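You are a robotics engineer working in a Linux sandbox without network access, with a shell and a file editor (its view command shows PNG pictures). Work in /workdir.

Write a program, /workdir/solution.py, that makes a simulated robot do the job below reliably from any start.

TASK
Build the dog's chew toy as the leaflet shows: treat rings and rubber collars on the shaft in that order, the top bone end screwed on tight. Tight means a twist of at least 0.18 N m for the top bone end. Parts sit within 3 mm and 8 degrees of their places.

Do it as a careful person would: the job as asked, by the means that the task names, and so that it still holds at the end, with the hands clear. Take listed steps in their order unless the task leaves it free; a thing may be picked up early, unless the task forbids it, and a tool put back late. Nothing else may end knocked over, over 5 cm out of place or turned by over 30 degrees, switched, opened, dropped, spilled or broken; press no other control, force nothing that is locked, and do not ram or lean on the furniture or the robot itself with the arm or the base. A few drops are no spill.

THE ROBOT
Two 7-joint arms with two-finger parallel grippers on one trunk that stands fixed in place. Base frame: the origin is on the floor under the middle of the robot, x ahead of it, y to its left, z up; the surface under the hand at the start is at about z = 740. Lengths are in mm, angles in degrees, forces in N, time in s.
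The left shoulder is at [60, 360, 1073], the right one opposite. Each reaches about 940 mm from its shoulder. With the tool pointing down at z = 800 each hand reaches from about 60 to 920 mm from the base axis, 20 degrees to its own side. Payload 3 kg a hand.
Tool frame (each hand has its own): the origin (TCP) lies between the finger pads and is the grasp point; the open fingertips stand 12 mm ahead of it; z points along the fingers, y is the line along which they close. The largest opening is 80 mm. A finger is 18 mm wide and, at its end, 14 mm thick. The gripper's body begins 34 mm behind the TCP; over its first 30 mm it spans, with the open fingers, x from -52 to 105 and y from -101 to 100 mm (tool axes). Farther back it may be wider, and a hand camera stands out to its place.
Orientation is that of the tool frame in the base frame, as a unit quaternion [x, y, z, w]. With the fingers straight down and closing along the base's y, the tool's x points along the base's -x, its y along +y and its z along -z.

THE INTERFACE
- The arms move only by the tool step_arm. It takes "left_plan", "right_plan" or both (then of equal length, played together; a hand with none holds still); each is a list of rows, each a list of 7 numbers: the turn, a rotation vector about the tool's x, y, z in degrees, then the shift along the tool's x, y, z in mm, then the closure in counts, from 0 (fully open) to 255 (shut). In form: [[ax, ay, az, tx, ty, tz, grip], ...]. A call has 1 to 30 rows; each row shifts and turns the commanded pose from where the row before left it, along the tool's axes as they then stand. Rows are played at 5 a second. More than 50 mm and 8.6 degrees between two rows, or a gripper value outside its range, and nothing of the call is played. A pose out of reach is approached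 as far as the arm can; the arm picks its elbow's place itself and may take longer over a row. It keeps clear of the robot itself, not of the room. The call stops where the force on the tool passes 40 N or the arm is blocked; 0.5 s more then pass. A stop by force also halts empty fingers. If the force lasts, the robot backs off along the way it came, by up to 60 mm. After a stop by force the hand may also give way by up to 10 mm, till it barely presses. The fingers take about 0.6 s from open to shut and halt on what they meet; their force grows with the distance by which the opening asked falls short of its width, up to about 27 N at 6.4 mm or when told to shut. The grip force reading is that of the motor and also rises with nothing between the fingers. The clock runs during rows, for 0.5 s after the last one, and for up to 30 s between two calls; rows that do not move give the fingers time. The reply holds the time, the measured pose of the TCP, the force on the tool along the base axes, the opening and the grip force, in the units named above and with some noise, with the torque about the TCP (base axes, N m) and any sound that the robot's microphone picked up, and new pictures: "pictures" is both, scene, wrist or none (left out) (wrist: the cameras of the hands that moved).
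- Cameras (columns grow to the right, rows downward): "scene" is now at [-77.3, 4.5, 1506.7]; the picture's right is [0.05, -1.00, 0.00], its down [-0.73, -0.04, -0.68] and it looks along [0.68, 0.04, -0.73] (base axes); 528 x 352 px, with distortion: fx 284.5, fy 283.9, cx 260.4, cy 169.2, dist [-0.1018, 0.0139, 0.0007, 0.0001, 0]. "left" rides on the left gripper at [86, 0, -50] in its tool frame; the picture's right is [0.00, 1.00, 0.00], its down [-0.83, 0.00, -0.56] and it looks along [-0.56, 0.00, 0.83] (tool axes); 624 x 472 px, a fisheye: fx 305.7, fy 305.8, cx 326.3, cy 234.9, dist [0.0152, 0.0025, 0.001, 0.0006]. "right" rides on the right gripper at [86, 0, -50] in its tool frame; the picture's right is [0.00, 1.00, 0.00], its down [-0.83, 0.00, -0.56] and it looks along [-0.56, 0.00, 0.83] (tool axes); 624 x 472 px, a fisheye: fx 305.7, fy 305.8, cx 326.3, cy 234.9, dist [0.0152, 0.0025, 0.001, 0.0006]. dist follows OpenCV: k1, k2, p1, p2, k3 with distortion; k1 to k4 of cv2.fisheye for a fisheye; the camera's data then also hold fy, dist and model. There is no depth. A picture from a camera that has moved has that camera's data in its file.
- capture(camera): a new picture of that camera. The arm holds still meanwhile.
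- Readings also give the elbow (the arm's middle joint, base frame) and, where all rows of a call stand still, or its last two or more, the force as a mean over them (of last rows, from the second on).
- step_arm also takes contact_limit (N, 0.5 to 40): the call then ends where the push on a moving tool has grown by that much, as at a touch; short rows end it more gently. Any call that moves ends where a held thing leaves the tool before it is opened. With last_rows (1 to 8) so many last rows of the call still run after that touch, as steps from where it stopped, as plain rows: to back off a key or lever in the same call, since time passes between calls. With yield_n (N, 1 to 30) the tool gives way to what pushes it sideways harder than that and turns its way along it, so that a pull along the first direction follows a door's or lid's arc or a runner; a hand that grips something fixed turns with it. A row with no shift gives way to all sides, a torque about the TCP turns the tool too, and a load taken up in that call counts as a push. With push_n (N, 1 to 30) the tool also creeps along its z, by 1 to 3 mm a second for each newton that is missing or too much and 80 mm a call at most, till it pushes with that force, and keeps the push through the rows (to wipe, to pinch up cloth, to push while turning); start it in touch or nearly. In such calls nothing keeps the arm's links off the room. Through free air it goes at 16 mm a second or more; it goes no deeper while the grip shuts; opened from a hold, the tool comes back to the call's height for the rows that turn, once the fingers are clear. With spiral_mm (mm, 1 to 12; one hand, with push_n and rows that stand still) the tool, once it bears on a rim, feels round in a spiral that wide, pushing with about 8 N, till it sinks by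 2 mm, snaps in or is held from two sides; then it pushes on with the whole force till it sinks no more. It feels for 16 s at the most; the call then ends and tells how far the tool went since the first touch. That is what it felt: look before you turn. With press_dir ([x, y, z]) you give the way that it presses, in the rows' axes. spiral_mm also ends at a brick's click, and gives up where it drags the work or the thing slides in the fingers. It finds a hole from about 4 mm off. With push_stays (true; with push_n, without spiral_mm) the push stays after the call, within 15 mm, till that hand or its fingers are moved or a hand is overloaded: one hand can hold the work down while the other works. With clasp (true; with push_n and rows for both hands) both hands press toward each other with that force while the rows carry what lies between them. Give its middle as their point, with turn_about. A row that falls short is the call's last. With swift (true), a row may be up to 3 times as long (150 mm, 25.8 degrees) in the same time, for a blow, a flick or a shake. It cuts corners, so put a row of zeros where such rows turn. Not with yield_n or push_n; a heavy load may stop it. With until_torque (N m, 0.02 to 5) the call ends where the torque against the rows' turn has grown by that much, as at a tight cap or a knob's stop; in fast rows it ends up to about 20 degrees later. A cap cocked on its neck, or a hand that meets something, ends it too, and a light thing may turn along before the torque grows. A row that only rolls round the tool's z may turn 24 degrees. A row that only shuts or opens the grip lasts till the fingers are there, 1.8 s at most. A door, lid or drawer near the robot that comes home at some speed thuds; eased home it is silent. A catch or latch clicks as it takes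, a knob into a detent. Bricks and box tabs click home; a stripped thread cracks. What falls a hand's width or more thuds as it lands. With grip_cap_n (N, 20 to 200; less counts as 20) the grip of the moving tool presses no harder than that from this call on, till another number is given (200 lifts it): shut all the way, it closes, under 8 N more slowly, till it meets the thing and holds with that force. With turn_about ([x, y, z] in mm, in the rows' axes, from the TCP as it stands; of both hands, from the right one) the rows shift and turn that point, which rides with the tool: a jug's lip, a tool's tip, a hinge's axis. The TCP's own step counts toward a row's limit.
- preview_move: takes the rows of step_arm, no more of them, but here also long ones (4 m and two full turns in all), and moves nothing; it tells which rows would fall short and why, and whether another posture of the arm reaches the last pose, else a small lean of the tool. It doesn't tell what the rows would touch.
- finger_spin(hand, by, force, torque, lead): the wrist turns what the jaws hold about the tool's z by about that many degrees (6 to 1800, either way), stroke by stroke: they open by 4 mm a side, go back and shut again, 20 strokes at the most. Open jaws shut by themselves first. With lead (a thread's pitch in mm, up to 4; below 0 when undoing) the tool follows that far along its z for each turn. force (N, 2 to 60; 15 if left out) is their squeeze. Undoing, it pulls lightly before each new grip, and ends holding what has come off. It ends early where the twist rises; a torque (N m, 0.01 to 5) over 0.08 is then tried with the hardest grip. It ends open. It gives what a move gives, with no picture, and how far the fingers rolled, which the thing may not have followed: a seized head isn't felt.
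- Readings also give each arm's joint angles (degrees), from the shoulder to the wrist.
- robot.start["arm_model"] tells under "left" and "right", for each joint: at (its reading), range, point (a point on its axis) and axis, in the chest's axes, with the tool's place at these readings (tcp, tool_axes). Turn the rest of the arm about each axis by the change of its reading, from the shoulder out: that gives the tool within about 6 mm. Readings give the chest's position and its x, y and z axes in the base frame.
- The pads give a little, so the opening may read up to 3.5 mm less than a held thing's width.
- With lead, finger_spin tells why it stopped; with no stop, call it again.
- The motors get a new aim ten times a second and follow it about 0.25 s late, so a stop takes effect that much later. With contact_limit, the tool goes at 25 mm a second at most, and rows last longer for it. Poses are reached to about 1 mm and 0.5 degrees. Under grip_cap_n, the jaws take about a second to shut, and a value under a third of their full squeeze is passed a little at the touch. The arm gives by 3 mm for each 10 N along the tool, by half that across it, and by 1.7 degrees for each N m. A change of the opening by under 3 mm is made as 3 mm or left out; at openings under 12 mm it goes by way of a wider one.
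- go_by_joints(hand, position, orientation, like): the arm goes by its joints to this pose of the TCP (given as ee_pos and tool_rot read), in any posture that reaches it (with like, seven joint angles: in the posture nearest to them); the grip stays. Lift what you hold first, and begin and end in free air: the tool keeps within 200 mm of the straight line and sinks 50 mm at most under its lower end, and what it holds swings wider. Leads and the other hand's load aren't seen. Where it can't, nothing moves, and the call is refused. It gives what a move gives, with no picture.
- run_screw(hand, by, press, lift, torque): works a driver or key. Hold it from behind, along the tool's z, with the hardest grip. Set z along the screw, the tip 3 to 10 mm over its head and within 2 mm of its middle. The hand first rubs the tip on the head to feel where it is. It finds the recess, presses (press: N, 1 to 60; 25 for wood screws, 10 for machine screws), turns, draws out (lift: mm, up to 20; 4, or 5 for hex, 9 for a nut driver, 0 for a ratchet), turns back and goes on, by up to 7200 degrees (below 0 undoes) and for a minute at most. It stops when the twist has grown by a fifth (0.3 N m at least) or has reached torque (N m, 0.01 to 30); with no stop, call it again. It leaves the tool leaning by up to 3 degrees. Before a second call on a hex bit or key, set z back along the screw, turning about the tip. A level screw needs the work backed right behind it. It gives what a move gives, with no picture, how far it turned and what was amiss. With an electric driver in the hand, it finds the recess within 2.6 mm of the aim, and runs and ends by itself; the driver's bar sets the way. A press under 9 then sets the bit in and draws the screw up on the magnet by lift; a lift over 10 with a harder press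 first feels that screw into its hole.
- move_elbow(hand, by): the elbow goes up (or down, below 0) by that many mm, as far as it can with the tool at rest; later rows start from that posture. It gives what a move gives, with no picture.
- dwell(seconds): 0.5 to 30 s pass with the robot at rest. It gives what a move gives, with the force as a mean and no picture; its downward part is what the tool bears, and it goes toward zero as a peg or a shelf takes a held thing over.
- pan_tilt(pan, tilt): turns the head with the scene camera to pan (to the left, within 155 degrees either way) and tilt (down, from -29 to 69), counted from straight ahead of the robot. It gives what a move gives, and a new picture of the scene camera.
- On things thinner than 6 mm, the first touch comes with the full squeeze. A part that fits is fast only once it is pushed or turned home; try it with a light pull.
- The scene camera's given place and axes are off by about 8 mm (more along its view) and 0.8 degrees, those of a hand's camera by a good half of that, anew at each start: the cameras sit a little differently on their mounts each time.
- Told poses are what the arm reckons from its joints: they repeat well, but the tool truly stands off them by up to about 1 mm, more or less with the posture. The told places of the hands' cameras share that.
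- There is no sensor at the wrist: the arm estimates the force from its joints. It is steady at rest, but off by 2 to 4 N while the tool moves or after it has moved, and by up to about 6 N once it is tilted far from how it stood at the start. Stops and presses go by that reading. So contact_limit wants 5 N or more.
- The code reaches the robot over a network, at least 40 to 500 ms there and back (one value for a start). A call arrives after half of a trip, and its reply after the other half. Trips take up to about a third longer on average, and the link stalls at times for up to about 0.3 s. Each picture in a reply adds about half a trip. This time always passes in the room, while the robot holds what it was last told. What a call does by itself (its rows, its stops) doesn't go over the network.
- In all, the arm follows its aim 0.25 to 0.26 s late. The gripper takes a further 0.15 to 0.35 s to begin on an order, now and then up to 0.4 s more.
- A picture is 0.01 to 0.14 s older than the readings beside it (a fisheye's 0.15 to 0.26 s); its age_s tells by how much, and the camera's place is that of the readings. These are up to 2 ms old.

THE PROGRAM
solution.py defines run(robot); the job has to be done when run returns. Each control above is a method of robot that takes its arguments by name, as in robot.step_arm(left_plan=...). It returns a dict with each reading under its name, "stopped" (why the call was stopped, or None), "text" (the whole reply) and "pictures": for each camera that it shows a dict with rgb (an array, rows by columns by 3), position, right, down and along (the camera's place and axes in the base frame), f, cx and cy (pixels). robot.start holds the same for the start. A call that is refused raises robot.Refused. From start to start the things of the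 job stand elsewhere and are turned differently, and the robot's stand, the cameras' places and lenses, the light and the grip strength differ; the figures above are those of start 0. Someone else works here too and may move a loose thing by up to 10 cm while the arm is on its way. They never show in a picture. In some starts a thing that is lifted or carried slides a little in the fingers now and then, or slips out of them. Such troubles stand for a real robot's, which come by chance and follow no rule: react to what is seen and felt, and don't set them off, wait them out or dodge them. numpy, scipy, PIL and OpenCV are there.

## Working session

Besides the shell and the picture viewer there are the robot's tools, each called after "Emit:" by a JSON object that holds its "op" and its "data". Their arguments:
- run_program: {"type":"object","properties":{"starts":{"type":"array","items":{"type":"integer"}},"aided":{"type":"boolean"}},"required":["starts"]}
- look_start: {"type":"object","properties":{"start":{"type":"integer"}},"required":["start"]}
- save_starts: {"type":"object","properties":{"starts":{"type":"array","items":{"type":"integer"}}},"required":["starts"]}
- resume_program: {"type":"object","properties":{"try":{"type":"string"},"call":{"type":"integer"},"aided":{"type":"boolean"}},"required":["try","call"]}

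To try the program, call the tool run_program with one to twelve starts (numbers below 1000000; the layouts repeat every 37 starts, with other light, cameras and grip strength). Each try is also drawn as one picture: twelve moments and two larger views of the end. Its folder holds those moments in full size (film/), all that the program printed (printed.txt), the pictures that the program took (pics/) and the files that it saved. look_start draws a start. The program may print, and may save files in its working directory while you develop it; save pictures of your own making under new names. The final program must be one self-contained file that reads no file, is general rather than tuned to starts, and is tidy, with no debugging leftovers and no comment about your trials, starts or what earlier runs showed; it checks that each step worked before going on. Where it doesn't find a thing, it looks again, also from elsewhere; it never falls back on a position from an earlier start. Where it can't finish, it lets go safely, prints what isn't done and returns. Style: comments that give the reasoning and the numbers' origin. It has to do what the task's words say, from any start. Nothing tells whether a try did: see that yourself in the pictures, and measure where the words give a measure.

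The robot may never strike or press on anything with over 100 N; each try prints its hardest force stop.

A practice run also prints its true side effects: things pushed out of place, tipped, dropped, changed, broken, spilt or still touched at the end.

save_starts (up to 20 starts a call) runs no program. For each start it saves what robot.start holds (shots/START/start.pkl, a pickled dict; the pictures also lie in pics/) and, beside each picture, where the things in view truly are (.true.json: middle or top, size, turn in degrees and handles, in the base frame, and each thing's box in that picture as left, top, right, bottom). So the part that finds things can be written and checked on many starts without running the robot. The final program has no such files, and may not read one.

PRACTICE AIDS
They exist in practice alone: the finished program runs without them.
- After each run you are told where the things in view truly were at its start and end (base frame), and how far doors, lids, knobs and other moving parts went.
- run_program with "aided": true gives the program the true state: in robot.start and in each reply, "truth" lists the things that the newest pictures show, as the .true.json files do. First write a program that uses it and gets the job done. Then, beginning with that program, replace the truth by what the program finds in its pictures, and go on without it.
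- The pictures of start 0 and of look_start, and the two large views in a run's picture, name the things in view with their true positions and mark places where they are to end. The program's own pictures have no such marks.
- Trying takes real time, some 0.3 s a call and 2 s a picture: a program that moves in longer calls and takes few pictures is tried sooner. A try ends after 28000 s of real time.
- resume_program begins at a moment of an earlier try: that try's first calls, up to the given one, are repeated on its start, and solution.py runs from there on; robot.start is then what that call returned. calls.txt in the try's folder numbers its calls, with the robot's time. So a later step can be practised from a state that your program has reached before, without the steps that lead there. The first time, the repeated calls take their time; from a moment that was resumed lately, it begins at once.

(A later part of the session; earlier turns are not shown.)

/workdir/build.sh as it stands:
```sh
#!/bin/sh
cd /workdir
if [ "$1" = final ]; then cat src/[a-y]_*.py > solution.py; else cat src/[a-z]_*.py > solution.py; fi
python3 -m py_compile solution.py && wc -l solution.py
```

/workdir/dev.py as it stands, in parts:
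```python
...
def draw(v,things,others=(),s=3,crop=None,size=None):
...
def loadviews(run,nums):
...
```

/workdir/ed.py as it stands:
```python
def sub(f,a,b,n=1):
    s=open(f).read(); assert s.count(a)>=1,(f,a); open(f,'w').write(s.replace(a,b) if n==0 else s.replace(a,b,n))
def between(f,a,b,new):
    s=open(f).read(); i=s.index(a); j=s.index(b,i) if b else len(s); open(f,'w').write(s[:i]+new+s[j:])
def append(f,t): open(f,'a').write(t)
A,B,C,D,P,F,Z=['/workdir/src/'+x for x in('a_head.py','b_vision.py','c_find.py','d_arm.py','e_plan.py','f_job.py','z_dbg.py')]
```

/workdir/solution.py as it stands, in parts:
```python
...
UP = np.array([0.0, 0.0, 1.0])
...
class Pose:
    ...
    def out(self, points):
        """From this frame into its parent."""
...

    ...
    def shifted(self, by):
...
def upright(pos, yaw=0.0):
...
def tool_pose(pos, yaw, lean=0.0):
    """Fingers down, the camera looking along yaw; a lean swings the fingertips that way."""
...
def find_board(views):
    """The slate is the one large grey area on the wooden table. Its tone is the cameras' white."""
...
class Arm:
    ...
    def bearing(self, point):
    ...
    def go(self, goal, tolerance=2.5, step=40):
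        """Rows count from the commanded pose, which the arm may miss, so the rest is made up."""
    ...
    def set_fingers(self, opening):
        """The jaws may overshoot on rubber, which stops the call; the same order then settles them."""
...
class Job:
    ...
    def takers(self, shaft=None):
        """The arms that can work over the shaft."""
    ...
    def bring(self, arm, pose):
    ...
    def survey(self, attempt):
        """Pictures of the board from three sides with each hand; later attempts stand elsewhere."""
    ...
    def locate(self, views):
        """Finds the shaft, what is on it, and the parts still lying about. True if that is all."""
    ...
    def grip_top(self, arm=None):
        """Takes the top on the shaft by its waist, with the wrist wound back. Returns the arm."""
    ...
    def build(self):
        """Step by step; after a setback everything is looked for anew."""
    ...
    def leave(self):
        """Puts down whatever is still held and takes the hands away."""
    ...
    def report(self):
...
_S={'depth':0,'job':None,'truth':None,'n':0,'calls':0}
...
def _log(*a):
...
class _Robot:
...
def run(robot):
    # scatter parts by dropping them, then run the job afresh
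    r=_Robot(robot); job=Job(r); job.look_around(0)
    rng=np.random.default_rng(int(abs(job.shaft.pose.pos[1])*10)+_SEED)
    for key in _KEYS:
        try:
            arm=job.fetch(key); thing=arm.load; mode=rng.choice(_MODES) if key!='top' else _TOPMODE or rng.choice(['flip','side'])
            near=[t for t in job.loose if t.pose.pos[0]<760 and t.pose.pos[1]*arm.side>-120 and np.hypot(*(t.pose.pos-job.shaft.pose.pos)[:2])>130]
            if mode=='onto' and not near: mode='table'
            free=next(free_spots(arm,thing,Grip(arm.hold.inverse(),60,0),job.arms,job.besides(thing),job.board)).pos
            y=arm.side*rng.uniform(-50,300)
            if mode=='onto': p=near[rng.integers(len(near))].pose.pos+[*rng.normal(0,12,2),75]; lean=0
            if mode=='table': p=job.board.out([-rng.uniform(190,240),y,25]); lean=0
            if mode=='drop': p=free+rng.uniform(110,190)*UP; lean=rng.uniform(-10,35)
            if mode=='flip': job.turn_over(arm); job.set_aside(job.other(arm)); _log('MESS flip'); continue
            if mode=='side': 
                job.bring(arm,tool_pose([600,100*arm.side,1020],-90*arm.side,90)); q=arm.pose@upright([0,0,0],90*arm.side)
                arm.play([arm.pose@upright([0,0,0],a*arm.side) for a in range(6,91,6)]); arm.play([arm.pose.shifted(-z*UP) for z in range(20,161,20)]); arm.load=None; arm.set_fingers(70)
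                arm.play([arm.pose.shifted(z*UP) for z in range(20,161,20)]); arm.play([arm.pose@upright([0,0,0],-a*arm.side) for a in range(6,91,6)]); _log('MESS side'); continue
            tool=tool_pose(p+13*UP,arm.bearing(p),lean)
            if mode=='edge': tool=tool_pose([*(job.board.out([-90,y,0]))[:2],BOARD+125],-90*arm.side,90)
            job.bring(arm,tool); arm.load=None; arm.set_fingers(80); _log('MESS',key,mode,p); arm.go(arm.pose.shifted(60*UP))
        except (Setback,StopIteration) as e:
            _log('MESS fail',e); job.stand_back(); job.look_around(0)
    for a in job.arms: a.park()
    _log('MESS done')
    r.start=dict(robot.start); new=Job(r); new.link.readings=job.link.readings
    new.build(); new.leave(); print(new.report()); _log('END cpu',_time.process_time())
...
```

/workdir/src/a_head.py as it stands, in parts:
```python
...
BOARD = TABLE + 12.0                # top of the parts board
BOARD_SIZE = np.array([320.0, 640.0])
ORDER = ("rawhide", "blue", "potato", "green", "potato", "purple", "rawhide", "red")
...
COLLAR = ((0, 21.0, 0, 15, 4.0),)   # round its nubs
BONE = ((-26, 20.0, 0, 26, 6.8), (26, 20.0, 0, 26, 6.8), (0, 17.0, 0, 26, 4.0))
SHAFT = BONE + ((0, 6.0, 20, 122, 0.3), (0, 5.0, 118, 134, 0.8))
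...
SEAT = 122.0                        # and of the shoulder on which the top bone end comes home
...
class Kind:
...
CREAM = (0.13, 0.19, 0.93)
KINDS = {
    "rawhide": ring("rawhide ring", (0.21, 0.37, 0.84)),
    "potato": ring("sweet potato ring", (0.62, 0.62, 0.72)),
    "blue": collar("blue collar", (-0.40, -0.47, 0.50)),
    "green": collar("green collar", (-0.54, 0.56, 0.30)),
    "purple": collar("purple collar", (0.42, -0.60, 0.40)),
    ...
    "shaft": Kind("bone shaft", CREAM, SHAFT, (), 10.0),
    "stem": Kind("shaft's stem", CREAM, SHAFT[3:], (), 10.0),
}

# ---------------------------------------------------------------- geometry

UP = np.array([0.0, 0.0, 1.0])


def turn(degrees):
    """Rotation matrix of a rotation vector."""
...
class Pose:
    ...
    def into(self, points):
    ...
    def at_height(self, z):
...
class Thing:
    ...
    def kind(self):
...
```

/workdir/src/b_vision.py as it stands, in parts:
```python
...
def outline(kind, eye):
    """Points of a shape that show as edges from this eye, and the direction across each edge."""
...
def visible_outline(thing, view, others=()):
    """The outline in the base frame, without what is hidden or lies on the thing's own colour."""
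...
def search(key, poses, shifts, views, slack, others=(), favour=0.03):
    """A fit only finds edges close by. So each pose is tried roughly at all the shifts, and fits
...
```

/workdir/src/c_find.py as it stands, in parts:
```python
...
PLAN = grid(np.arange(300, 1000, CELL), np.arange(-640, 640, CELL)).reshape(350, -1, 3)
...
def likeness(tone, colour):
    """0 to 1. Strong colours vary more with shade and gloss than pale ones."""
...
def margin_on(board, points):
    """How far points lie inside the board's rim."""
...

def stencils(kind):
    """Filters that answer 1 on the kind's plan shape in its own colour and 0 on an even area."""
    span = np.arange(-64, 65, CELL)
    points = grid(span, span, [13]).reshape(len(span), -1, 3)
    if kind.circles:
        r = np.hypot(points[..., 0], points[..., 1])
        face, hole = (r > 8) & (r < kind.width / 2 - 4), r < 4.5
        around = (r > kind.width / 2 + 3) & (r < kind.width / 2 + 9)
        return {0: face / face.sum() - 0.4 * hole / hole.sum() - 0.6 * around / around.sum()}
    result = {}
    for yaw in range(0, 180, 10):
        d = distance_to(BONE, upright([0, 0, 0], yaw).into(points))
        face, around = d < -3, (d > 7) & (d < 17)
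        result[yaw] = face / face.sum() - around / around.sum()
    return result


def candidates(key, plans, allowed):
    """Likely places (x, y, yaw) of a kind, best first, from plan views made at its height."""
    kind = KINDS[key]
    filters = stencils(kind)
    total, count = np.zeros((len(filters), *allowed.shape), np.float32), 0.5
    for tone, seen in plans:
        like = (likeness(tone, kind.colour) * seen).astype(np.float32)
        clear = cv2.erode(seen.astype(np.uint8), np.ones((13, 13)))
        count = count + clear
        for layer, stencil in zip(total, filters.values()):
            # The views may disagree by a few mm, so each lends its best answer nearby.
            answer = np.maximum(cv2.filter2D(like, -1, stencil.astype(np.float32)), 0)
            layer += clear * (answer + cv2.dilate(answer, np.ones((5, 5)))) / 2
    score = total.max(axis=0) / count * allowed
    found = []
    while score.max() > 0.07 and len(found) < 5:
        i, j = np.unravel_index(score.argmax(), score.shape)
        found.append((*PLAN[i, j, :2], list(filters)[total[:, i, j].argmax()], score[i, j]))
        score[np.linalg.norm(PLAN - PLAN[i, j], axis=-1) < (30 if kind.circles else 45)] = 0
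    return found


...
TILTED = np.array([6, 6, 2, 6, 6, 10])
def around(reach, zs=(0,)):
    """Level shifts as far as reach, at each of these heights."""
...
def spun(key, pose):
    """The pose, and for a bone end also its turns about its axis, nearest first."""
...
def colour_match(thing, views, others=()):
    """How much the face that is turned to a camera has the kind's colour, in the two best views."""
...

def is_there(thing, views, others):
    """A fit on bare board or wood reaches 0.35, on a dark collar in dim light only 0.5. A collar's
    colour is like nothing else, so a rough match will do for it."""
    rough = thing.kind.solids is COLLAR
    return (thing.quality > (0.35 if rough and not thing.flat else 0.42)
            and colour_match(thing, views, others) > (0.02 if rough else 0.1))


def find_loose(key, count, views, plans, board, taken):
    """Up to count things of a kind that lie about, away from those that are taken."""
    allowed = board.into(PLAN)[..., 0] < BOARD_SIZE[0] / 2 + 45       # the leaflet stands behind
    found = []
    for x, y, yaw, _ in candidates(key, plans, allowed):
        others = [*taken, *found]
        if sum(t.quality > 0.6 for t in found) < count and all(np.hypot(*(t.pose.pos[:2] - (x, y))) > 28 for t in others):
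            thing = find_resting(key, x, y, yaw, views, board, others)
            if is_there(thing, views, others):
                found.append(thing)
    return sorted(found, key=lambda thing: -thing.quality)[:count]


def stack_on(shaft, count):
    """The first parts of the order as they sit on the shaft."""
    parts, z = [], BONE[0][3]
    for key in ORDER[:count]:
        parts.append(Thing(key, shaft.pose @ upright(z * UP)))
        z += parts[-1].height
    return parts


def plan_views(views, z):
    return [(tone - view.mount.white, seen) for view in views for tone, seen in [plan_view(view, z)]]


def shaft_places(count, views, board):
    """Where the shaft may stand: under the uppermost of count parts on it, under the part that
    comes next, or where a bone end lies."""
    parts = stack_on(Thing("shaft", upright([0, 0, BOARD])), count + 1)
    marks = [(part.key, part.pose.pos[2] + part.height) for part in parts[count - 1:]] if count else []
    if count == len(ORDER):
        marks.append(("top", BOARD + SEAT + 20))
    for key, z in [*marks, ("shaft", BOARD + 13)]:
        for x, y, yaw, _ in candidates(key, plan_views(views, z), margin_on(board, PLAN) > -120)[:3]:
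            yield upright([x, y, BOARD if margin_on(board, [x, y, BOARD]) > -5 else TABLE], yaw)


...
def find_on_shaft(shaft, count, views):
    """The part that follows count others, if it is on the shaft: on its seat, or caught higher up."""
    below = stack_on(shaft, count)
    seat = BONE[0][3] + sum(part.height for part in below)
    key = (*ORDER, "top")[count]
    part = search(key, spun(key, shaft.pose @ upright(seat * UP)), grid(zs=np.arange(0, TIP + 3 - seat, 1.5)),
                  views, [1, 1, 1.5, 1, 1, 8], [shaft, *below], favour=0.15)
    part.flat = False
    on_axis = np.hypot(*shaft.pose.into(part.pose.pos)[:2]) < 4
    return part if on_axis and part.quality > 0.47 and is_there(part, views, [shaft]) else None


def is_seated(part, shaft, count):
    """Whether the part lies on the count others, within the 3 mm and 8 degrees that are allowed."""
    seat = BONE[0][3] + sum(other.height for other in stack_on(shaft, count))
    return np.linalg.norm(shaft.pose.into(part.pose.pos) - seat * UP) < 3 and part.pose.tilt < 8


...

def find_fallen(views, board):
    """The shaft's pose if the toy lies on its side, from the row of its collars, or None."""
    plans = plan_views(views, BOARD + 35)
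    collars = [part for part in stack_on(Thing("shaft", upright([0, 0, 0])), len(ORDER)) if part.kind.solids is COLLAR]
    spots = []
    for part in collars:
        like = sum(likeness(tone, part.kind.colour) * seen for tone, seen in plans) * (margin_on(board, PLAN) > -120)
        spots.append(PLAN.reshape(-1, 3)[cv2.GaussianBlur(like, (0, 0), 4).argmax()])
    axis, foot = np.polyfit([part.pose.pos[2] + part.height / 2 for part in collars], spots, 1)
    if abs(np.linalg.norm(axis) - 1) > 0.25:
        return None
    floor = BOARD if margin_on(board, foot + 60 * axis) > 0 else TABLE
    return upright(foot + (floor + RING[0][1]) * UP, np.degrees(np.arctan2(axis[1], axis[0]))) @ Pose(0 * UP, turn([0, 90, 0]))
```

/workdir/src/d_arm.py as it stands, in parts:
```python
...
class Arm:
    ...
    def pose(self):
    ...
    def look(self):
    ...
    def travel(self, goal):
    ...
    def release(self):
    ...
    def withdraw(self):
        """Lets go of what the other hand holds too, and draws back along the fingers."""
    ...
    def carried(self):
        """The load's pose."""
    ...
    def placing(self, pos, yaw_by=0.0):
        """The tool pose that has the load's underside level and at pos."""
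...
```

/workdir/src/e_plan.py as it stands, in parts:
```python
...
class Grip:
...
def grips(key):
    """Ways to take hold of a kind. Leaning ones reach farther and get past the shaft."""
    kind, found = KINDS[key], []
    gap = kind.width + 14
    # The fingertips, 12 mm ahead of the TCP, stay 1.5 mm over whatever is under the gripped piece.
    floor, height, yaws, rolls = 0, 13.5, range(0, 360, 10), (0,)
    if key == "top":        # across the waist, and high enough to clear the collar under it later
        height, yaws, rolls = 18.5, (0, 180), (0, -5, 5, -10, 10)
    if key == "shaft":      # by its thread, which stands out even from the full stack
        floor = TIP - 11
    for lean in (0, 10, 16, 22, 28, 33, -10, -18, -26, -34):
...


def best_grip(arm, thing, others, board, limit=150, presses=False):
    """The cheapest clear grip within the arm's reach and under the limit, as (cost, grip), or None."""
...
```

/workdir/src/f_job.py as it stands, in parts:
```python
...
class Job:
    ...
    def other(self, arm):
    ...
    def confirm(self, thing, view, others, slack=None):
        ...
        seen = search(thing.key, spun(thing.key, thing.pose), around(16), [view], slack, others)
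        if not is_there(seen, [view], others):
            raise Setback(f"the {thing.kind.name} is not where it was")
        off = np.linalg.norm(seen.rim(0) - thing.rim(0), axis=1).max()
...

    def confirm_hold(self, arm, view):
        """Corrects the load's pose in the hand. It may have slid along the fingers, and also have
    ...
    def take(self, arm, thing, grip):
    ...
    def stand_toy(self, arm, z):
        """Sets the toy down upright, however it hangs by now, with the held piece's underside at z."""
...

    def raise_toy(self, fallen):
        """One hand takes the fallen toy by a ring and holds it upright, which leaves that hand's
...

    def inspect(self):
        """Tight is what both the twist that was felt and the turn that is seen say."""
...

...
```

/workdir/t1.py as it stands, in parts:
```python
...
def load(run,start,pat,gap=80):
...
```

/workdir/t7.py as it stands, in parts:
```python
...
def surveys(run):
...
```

```bash
cd /workdir; (python3 t7.py runs/018_start* runs/019_start{4,5,6,7} > v/t7a.txt 2>&1 &) ; timeout 570 python3 t7.py runs/019_start{8,9,10,11,12,13} runs/021_start{17,19} > v/t7b.txt 2>&1; cat v/t7a.txt v/t7b.txt | cut -c1-200
```

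```text
018_start1 1 count 0 True 9 shaft q0.83 13s  [green q0.67 e0.8 y0 z750 t28/29]
018_start1 26 count 5 True 4 shaft q0.79 7s 
018_start1 33 count 5 True 4 shaft q0.75 7s 
018_start1 40 count 5 True 4 shaft q0.75 7s 
018_start2 1 count 0 True 9 shaft q0.87 9s 
018_start3 1 count 0 True 9 shaft q0.86 11s  [blue q0.75 e0.2 y0 z749 t25/27]
018_start3 17 count 3 True 6 shaft q0.85 7s 
018_start3 24 count 3 True 6 shaft q0.86 9s 
018_start3 34 count 4 True 5 shaft q0.74 8s 
018_start4 1 count 0 True 9 shaft q0.87 10s 
018_start4 14 count 2 True 7 shaft q0.78 8s 
019_start4 1 count 0 True 9 shaft q0.87 11s 
019_start4 17 count 2 True 7 shaft q0.78 7s 
019_start5 1 count 0 True 9 shaft q0.89 9s 
019_start5 13 count 1 True 8 shaft q0.87 9s 
019_start5 25 count 2 True 7 shaft q0.79 8s 
019_start6 1 count 0 True 9 shaft q0.83 12s 
019_start7 1 count 0 True 9 shaft q0.85 10s 
019_start7 62 count 8 True 0 shaft q0.80 10s 
019_start7 68 count 8 True 0 shaft q0.85 10s 
019_start7 74 count 8 True 0 shaft q0.87 10s 
019_start7 80 count 8 True 0 shaft q0.84 9s 
019_start8 1 count 0 True 9 shaft q0.88 11s 
019_start8 15 count 1 True 8 shaft q0.81 8s 
019_start8 35 count 4 True 5 shaft q0.73 7s 
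019_start8 55 count 6 True 3 shaft q0.73 7s 
019_start8 62 count 6 True 3 shaft q0.71 7s 
019_start9 1 count 0 True 9 shaft q0.84 13s 
019_start9 11 count 0 False 8 shaft q0.68 21s 
019_start10 1 count 0 True 9 shaft q0.81 11s  [blue q0.74 e1.1 y0 z750 t31/30]
019_start10 31 count 5 True 4 shaft q0.75 7s 
019_start10 68 count 8 True 0 shaft q0.86 10s 
019_start10 74 count 8 True 0 shaft q0.88 9s 
019_start10 80 count 8 True 0 shaft q0.92 8s 
019_start11 1 count 0 True 9 shaft q0.91 12s  [green q0.75 e2.2 y0 z750 t29/29] [purple q0.77 e1.4 y0 z749 t25/28]
019_start11 45 count 8 True 1 shaft q0.81 9s 
019_start12 1 count 0 True 9 shaft q0.84 12s 
019_start12 21 count 3 True 6 shaft q0.78 8s 
019_start12 29 count 3 True 6 shaft q0.76 8s 
019_start13 1 count 0 True 9 shaft q0.86 12s  [potato q0.83 e1.0 y0 z751 t24/25]
019_start13 59 count 8 True 0 shaft q0.89 11s 
019_start13 65 count 8 True 0 shaft q0.88 10s 
019_start13 71 count 8 True 0 shaft q0.91 10s 
019_start13 77 count 8 True 0 shaft q0.90 9s 
021_start17 1 count 0 True 9 shaft q0.91 9s 
021_start17 13 count 0 True 9 shaft q0.91 9s 
021_start17 23 count 0 True 9 shaft q0.91 9s  [blue q0.85 e2.8 y0 z742 t1/0]
021_start19 1 count 0 True 9 shaft q0.90 11s 
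021_start19 15 count 0 True 9 shaft q0.89 13s  [blue q0.36 e18.4 y0 z772 t89/90]
021_start19 28 count 0 False 8 shaft q0.90 15s  [blue q0.68 e1.7 y0 z773 t89/90]
021_start19 34 count 0 False 8 shaft q0.87 14s  [rawhide q0.75 e2.7 y0 z752 t0/0] [blue q0.60 e1.9 y0 z773 t89/90] [potato q0.81 e2.2 y0 z752 t0/0]
021_start19 40 count 0 False 8 shaft q0.82 13s  [rawhide q0.84 e2.7 y0 z740 t0/0] [blue q0.69 e2.3 y0 z774 t90/90] [purple q0.83 e2.2 y0 z752 t0/0]
```

```bash
cd /workdir; cat > a_.py <<'EOF'
from ed import *
sub(C,'''def is_there(thing, views, others):
    """A fit on bare board or wood reaches 0.35, on a dark collar in dim light only 0.5. A collar's
    colour is like nothing else, so a rough match will do for it."""
    rough = thing.kind.solids is COLLAR
    return (thing.quality > (0.35 if rough and not thing.flat else 0.42)
            and colour_match(thing, views, others) > (0.02 if rough else 0.1))
''','''def is_there(thing, views, others, least=0.42):
    """A fit on bare board or wood reaches 0.35, on a dark collar in dim light only 0.5. A collar's
    colour is like nothing else, so a rough match will do for it."""
    return thing.quality > least and colour_match(thing, views, others) > (0.02 if thing.kind.solids is COLLAR else 0.1)
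''')
sub(F,'''        if not is_there(seen, [view], others):
''','''        if not is_there(seen, [view], others, 0.42 if thing.pose.tilt < 50 else 0.33):     # on edge, little of it shows
''')
EOF
python3 a_.py; cat exp_top.py | head -40; tail -5 runs/021_start17/calls.txt | cut -c1-200; ls shots/17
```

```text
def run(robot):
    robot=_Robot(robot); job=Job(robot); sure=False
    for k in range(9):
        try:
            if not sure:
                job.look_around(0); sure=True
                print('TOP',[(t['centre'],t['yaw'],t['tilt']) for t in _S['truth'] if t['name']=='top bone end'],[_fmt(t) for t in job.loose if t.key=='top'])
            arm=job.fetch('top'); print('lift',k,round(job.link.readings['clock']),arm.pose.pos)
            job.bring(arm,job.over_shaft(arm).shifted(65*UP))
            job.confirm_hold(arm,arm.look()); print('   hold',_fmt(arm.hold),arm.hold_known,_true(arm.load))
            job.set_aside(arm)
        except Setback as e:
            print(e); sure=False
    job.look_around(0)
    print('TOP',[(t['centre'],t['yaw'],t['tilt']) for t in _S['truth'] if t['name']=='top bone end'])
524 978.8 s step_arm
525 980.3 s step_arm
526 980.5 s capture
527 982.4 s step_arm
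528 986.6 s step_arm
pics
start.pkl
```

```bash
cd /workdir; cat > exp_fall.py <<'EOF'

def run(robot):
    import pickle,glob
    r=_Robot(robot); now=robot.start; r.start=pickle.load(open(f'/workdir/shots/{_N}/start.pkl','rb'))
    job=Job(r); job.link.readings=now; _S['job']=job
    for arm in job.arms:
        d=[d for d in (pickle.load(open(f,'rb')) for f in sorted(glob.glob(f'/workdir/runs/{_RUN}/v*.pkl'))) if d['arm']==arm.name][-1]
        vars(arm.mount).update(d['mount']); arm.opening=arm.gap
    views=job.survey(0); job.board=find_board(views); job.count=8; job.locate(views)
    job.place=job.shaft.pose; job.snug=job.top_angle+20; job.twist=0.6
    arm=job.takers()[0]; p=job.shaft.pose.pos; way=upright([0,0,0],_WAY).out([1,0,0])
    if _MODE=='push':
        arm.set_fingers(0); job.bring(arm,tool_pose(p+150*UP-75*way,arm.bearing(p)))
        arm.go(tool_pose(p+150*UP+70*way,arm.bearing(p)),step=10)
    else:
        arm=job.grip_top(); arm.go(arm.pose.shifted(61*UP)); arm.load=None; arm.set_fingers(70)
    _log('MESS done')
    job.build(); job.leave(); print(job.report()); _log('END')
EOF
./build.sh; (echo "_N,_RUN,_MODE,_WAY=17,'021_start17','push',170"; cat exp_fall.py) >> solution.py
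```

```text
1727 solution.py
```

Emit:
{"op": "resume_program", "data": {"try": "021_start17", "call": 525, "aided": true}}

```text
start 17: the program ran to its end; ended at 2668 s after 411 calls; force stops 0; side effects: none; picture: runs/022_start17/film.png
truly, at the start (base frame, mm): bone shaft middle [681.0, -65.0, 819.0], turned 85.0 degrees; rawhide ring middle [771.0, -82.0, 756.0], turned 117.0 degrees; blue rubber collar middle [607.0, 53.0, 759.0], turned -79.0 degrees; sweet potato ring middle [849.0, 33.0, 756.0], turned 17.0 degrees; green rubber collar middle [590.0, -185.0, 759.0], turned -68.0 degrees; sweet potato ring middle [632.0, -270.0, 756.0], turned 72.0 degrees; purple rubber collar middle [583.0, -30.0, 759.0], turned 27.0 degrees; rawhide ring middle [757.0, 31.0, 756.0], turned -154.0 degrees; red rubber collar middle [838.0, -275.0, 759.0], turned 50.0 degrees; top bone end middle [801.0, -173.0, 765.0], turned 177.0 degrees; chew toy parts board middle [730.0, -79.0, 746.0], turned -87.0 degrees
truly, at the end (base frame, mm): bone shaft middle [547.0, -57.0, 772.0], turned -133.0 degrees; rawhide ring middle [521.0, -33.0, 766.0], turned -139.0 degrees; blue rubber collar middle [565.0, -73.0, 775.0], turned 43.0 degrees; sweet potato ring middle [538.0, -49.0, 770.0], turned -117.0 degrees; green rubber collar middle [547.0, -57.0, 771.0], turned 30.0 degrees; sweet potato ring middle [556.0, -65.0, 773.0], turned -134.0 degrees; purple rubber collar middle [530.0, -41.0, 768.0], turned -124.0 degrees; rawhide ring middle [573.0, -81.0, 777.0], turned 66.0 degrees; red rubber collar middle [512.0, -25.0, 765.0], turned -127.0 degrees; top bone end middle [497.0, -12.0, 761.0], turned 48.0 degrees
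the shaft is not to be seen standing on its board
the shaft is not to be seen standing on its board
the shaft is not to be seen standing on its board
the shaft is not to be seen standing on its board
the shaft is not to be seen standing on its board
the shaft is not to be seen standing on its board
the shaft is not to be seen standing on its board
the shaft is not to be seen standing on its board
the shaft is not to be seen standing on its board
not done: stand the toy upright
```

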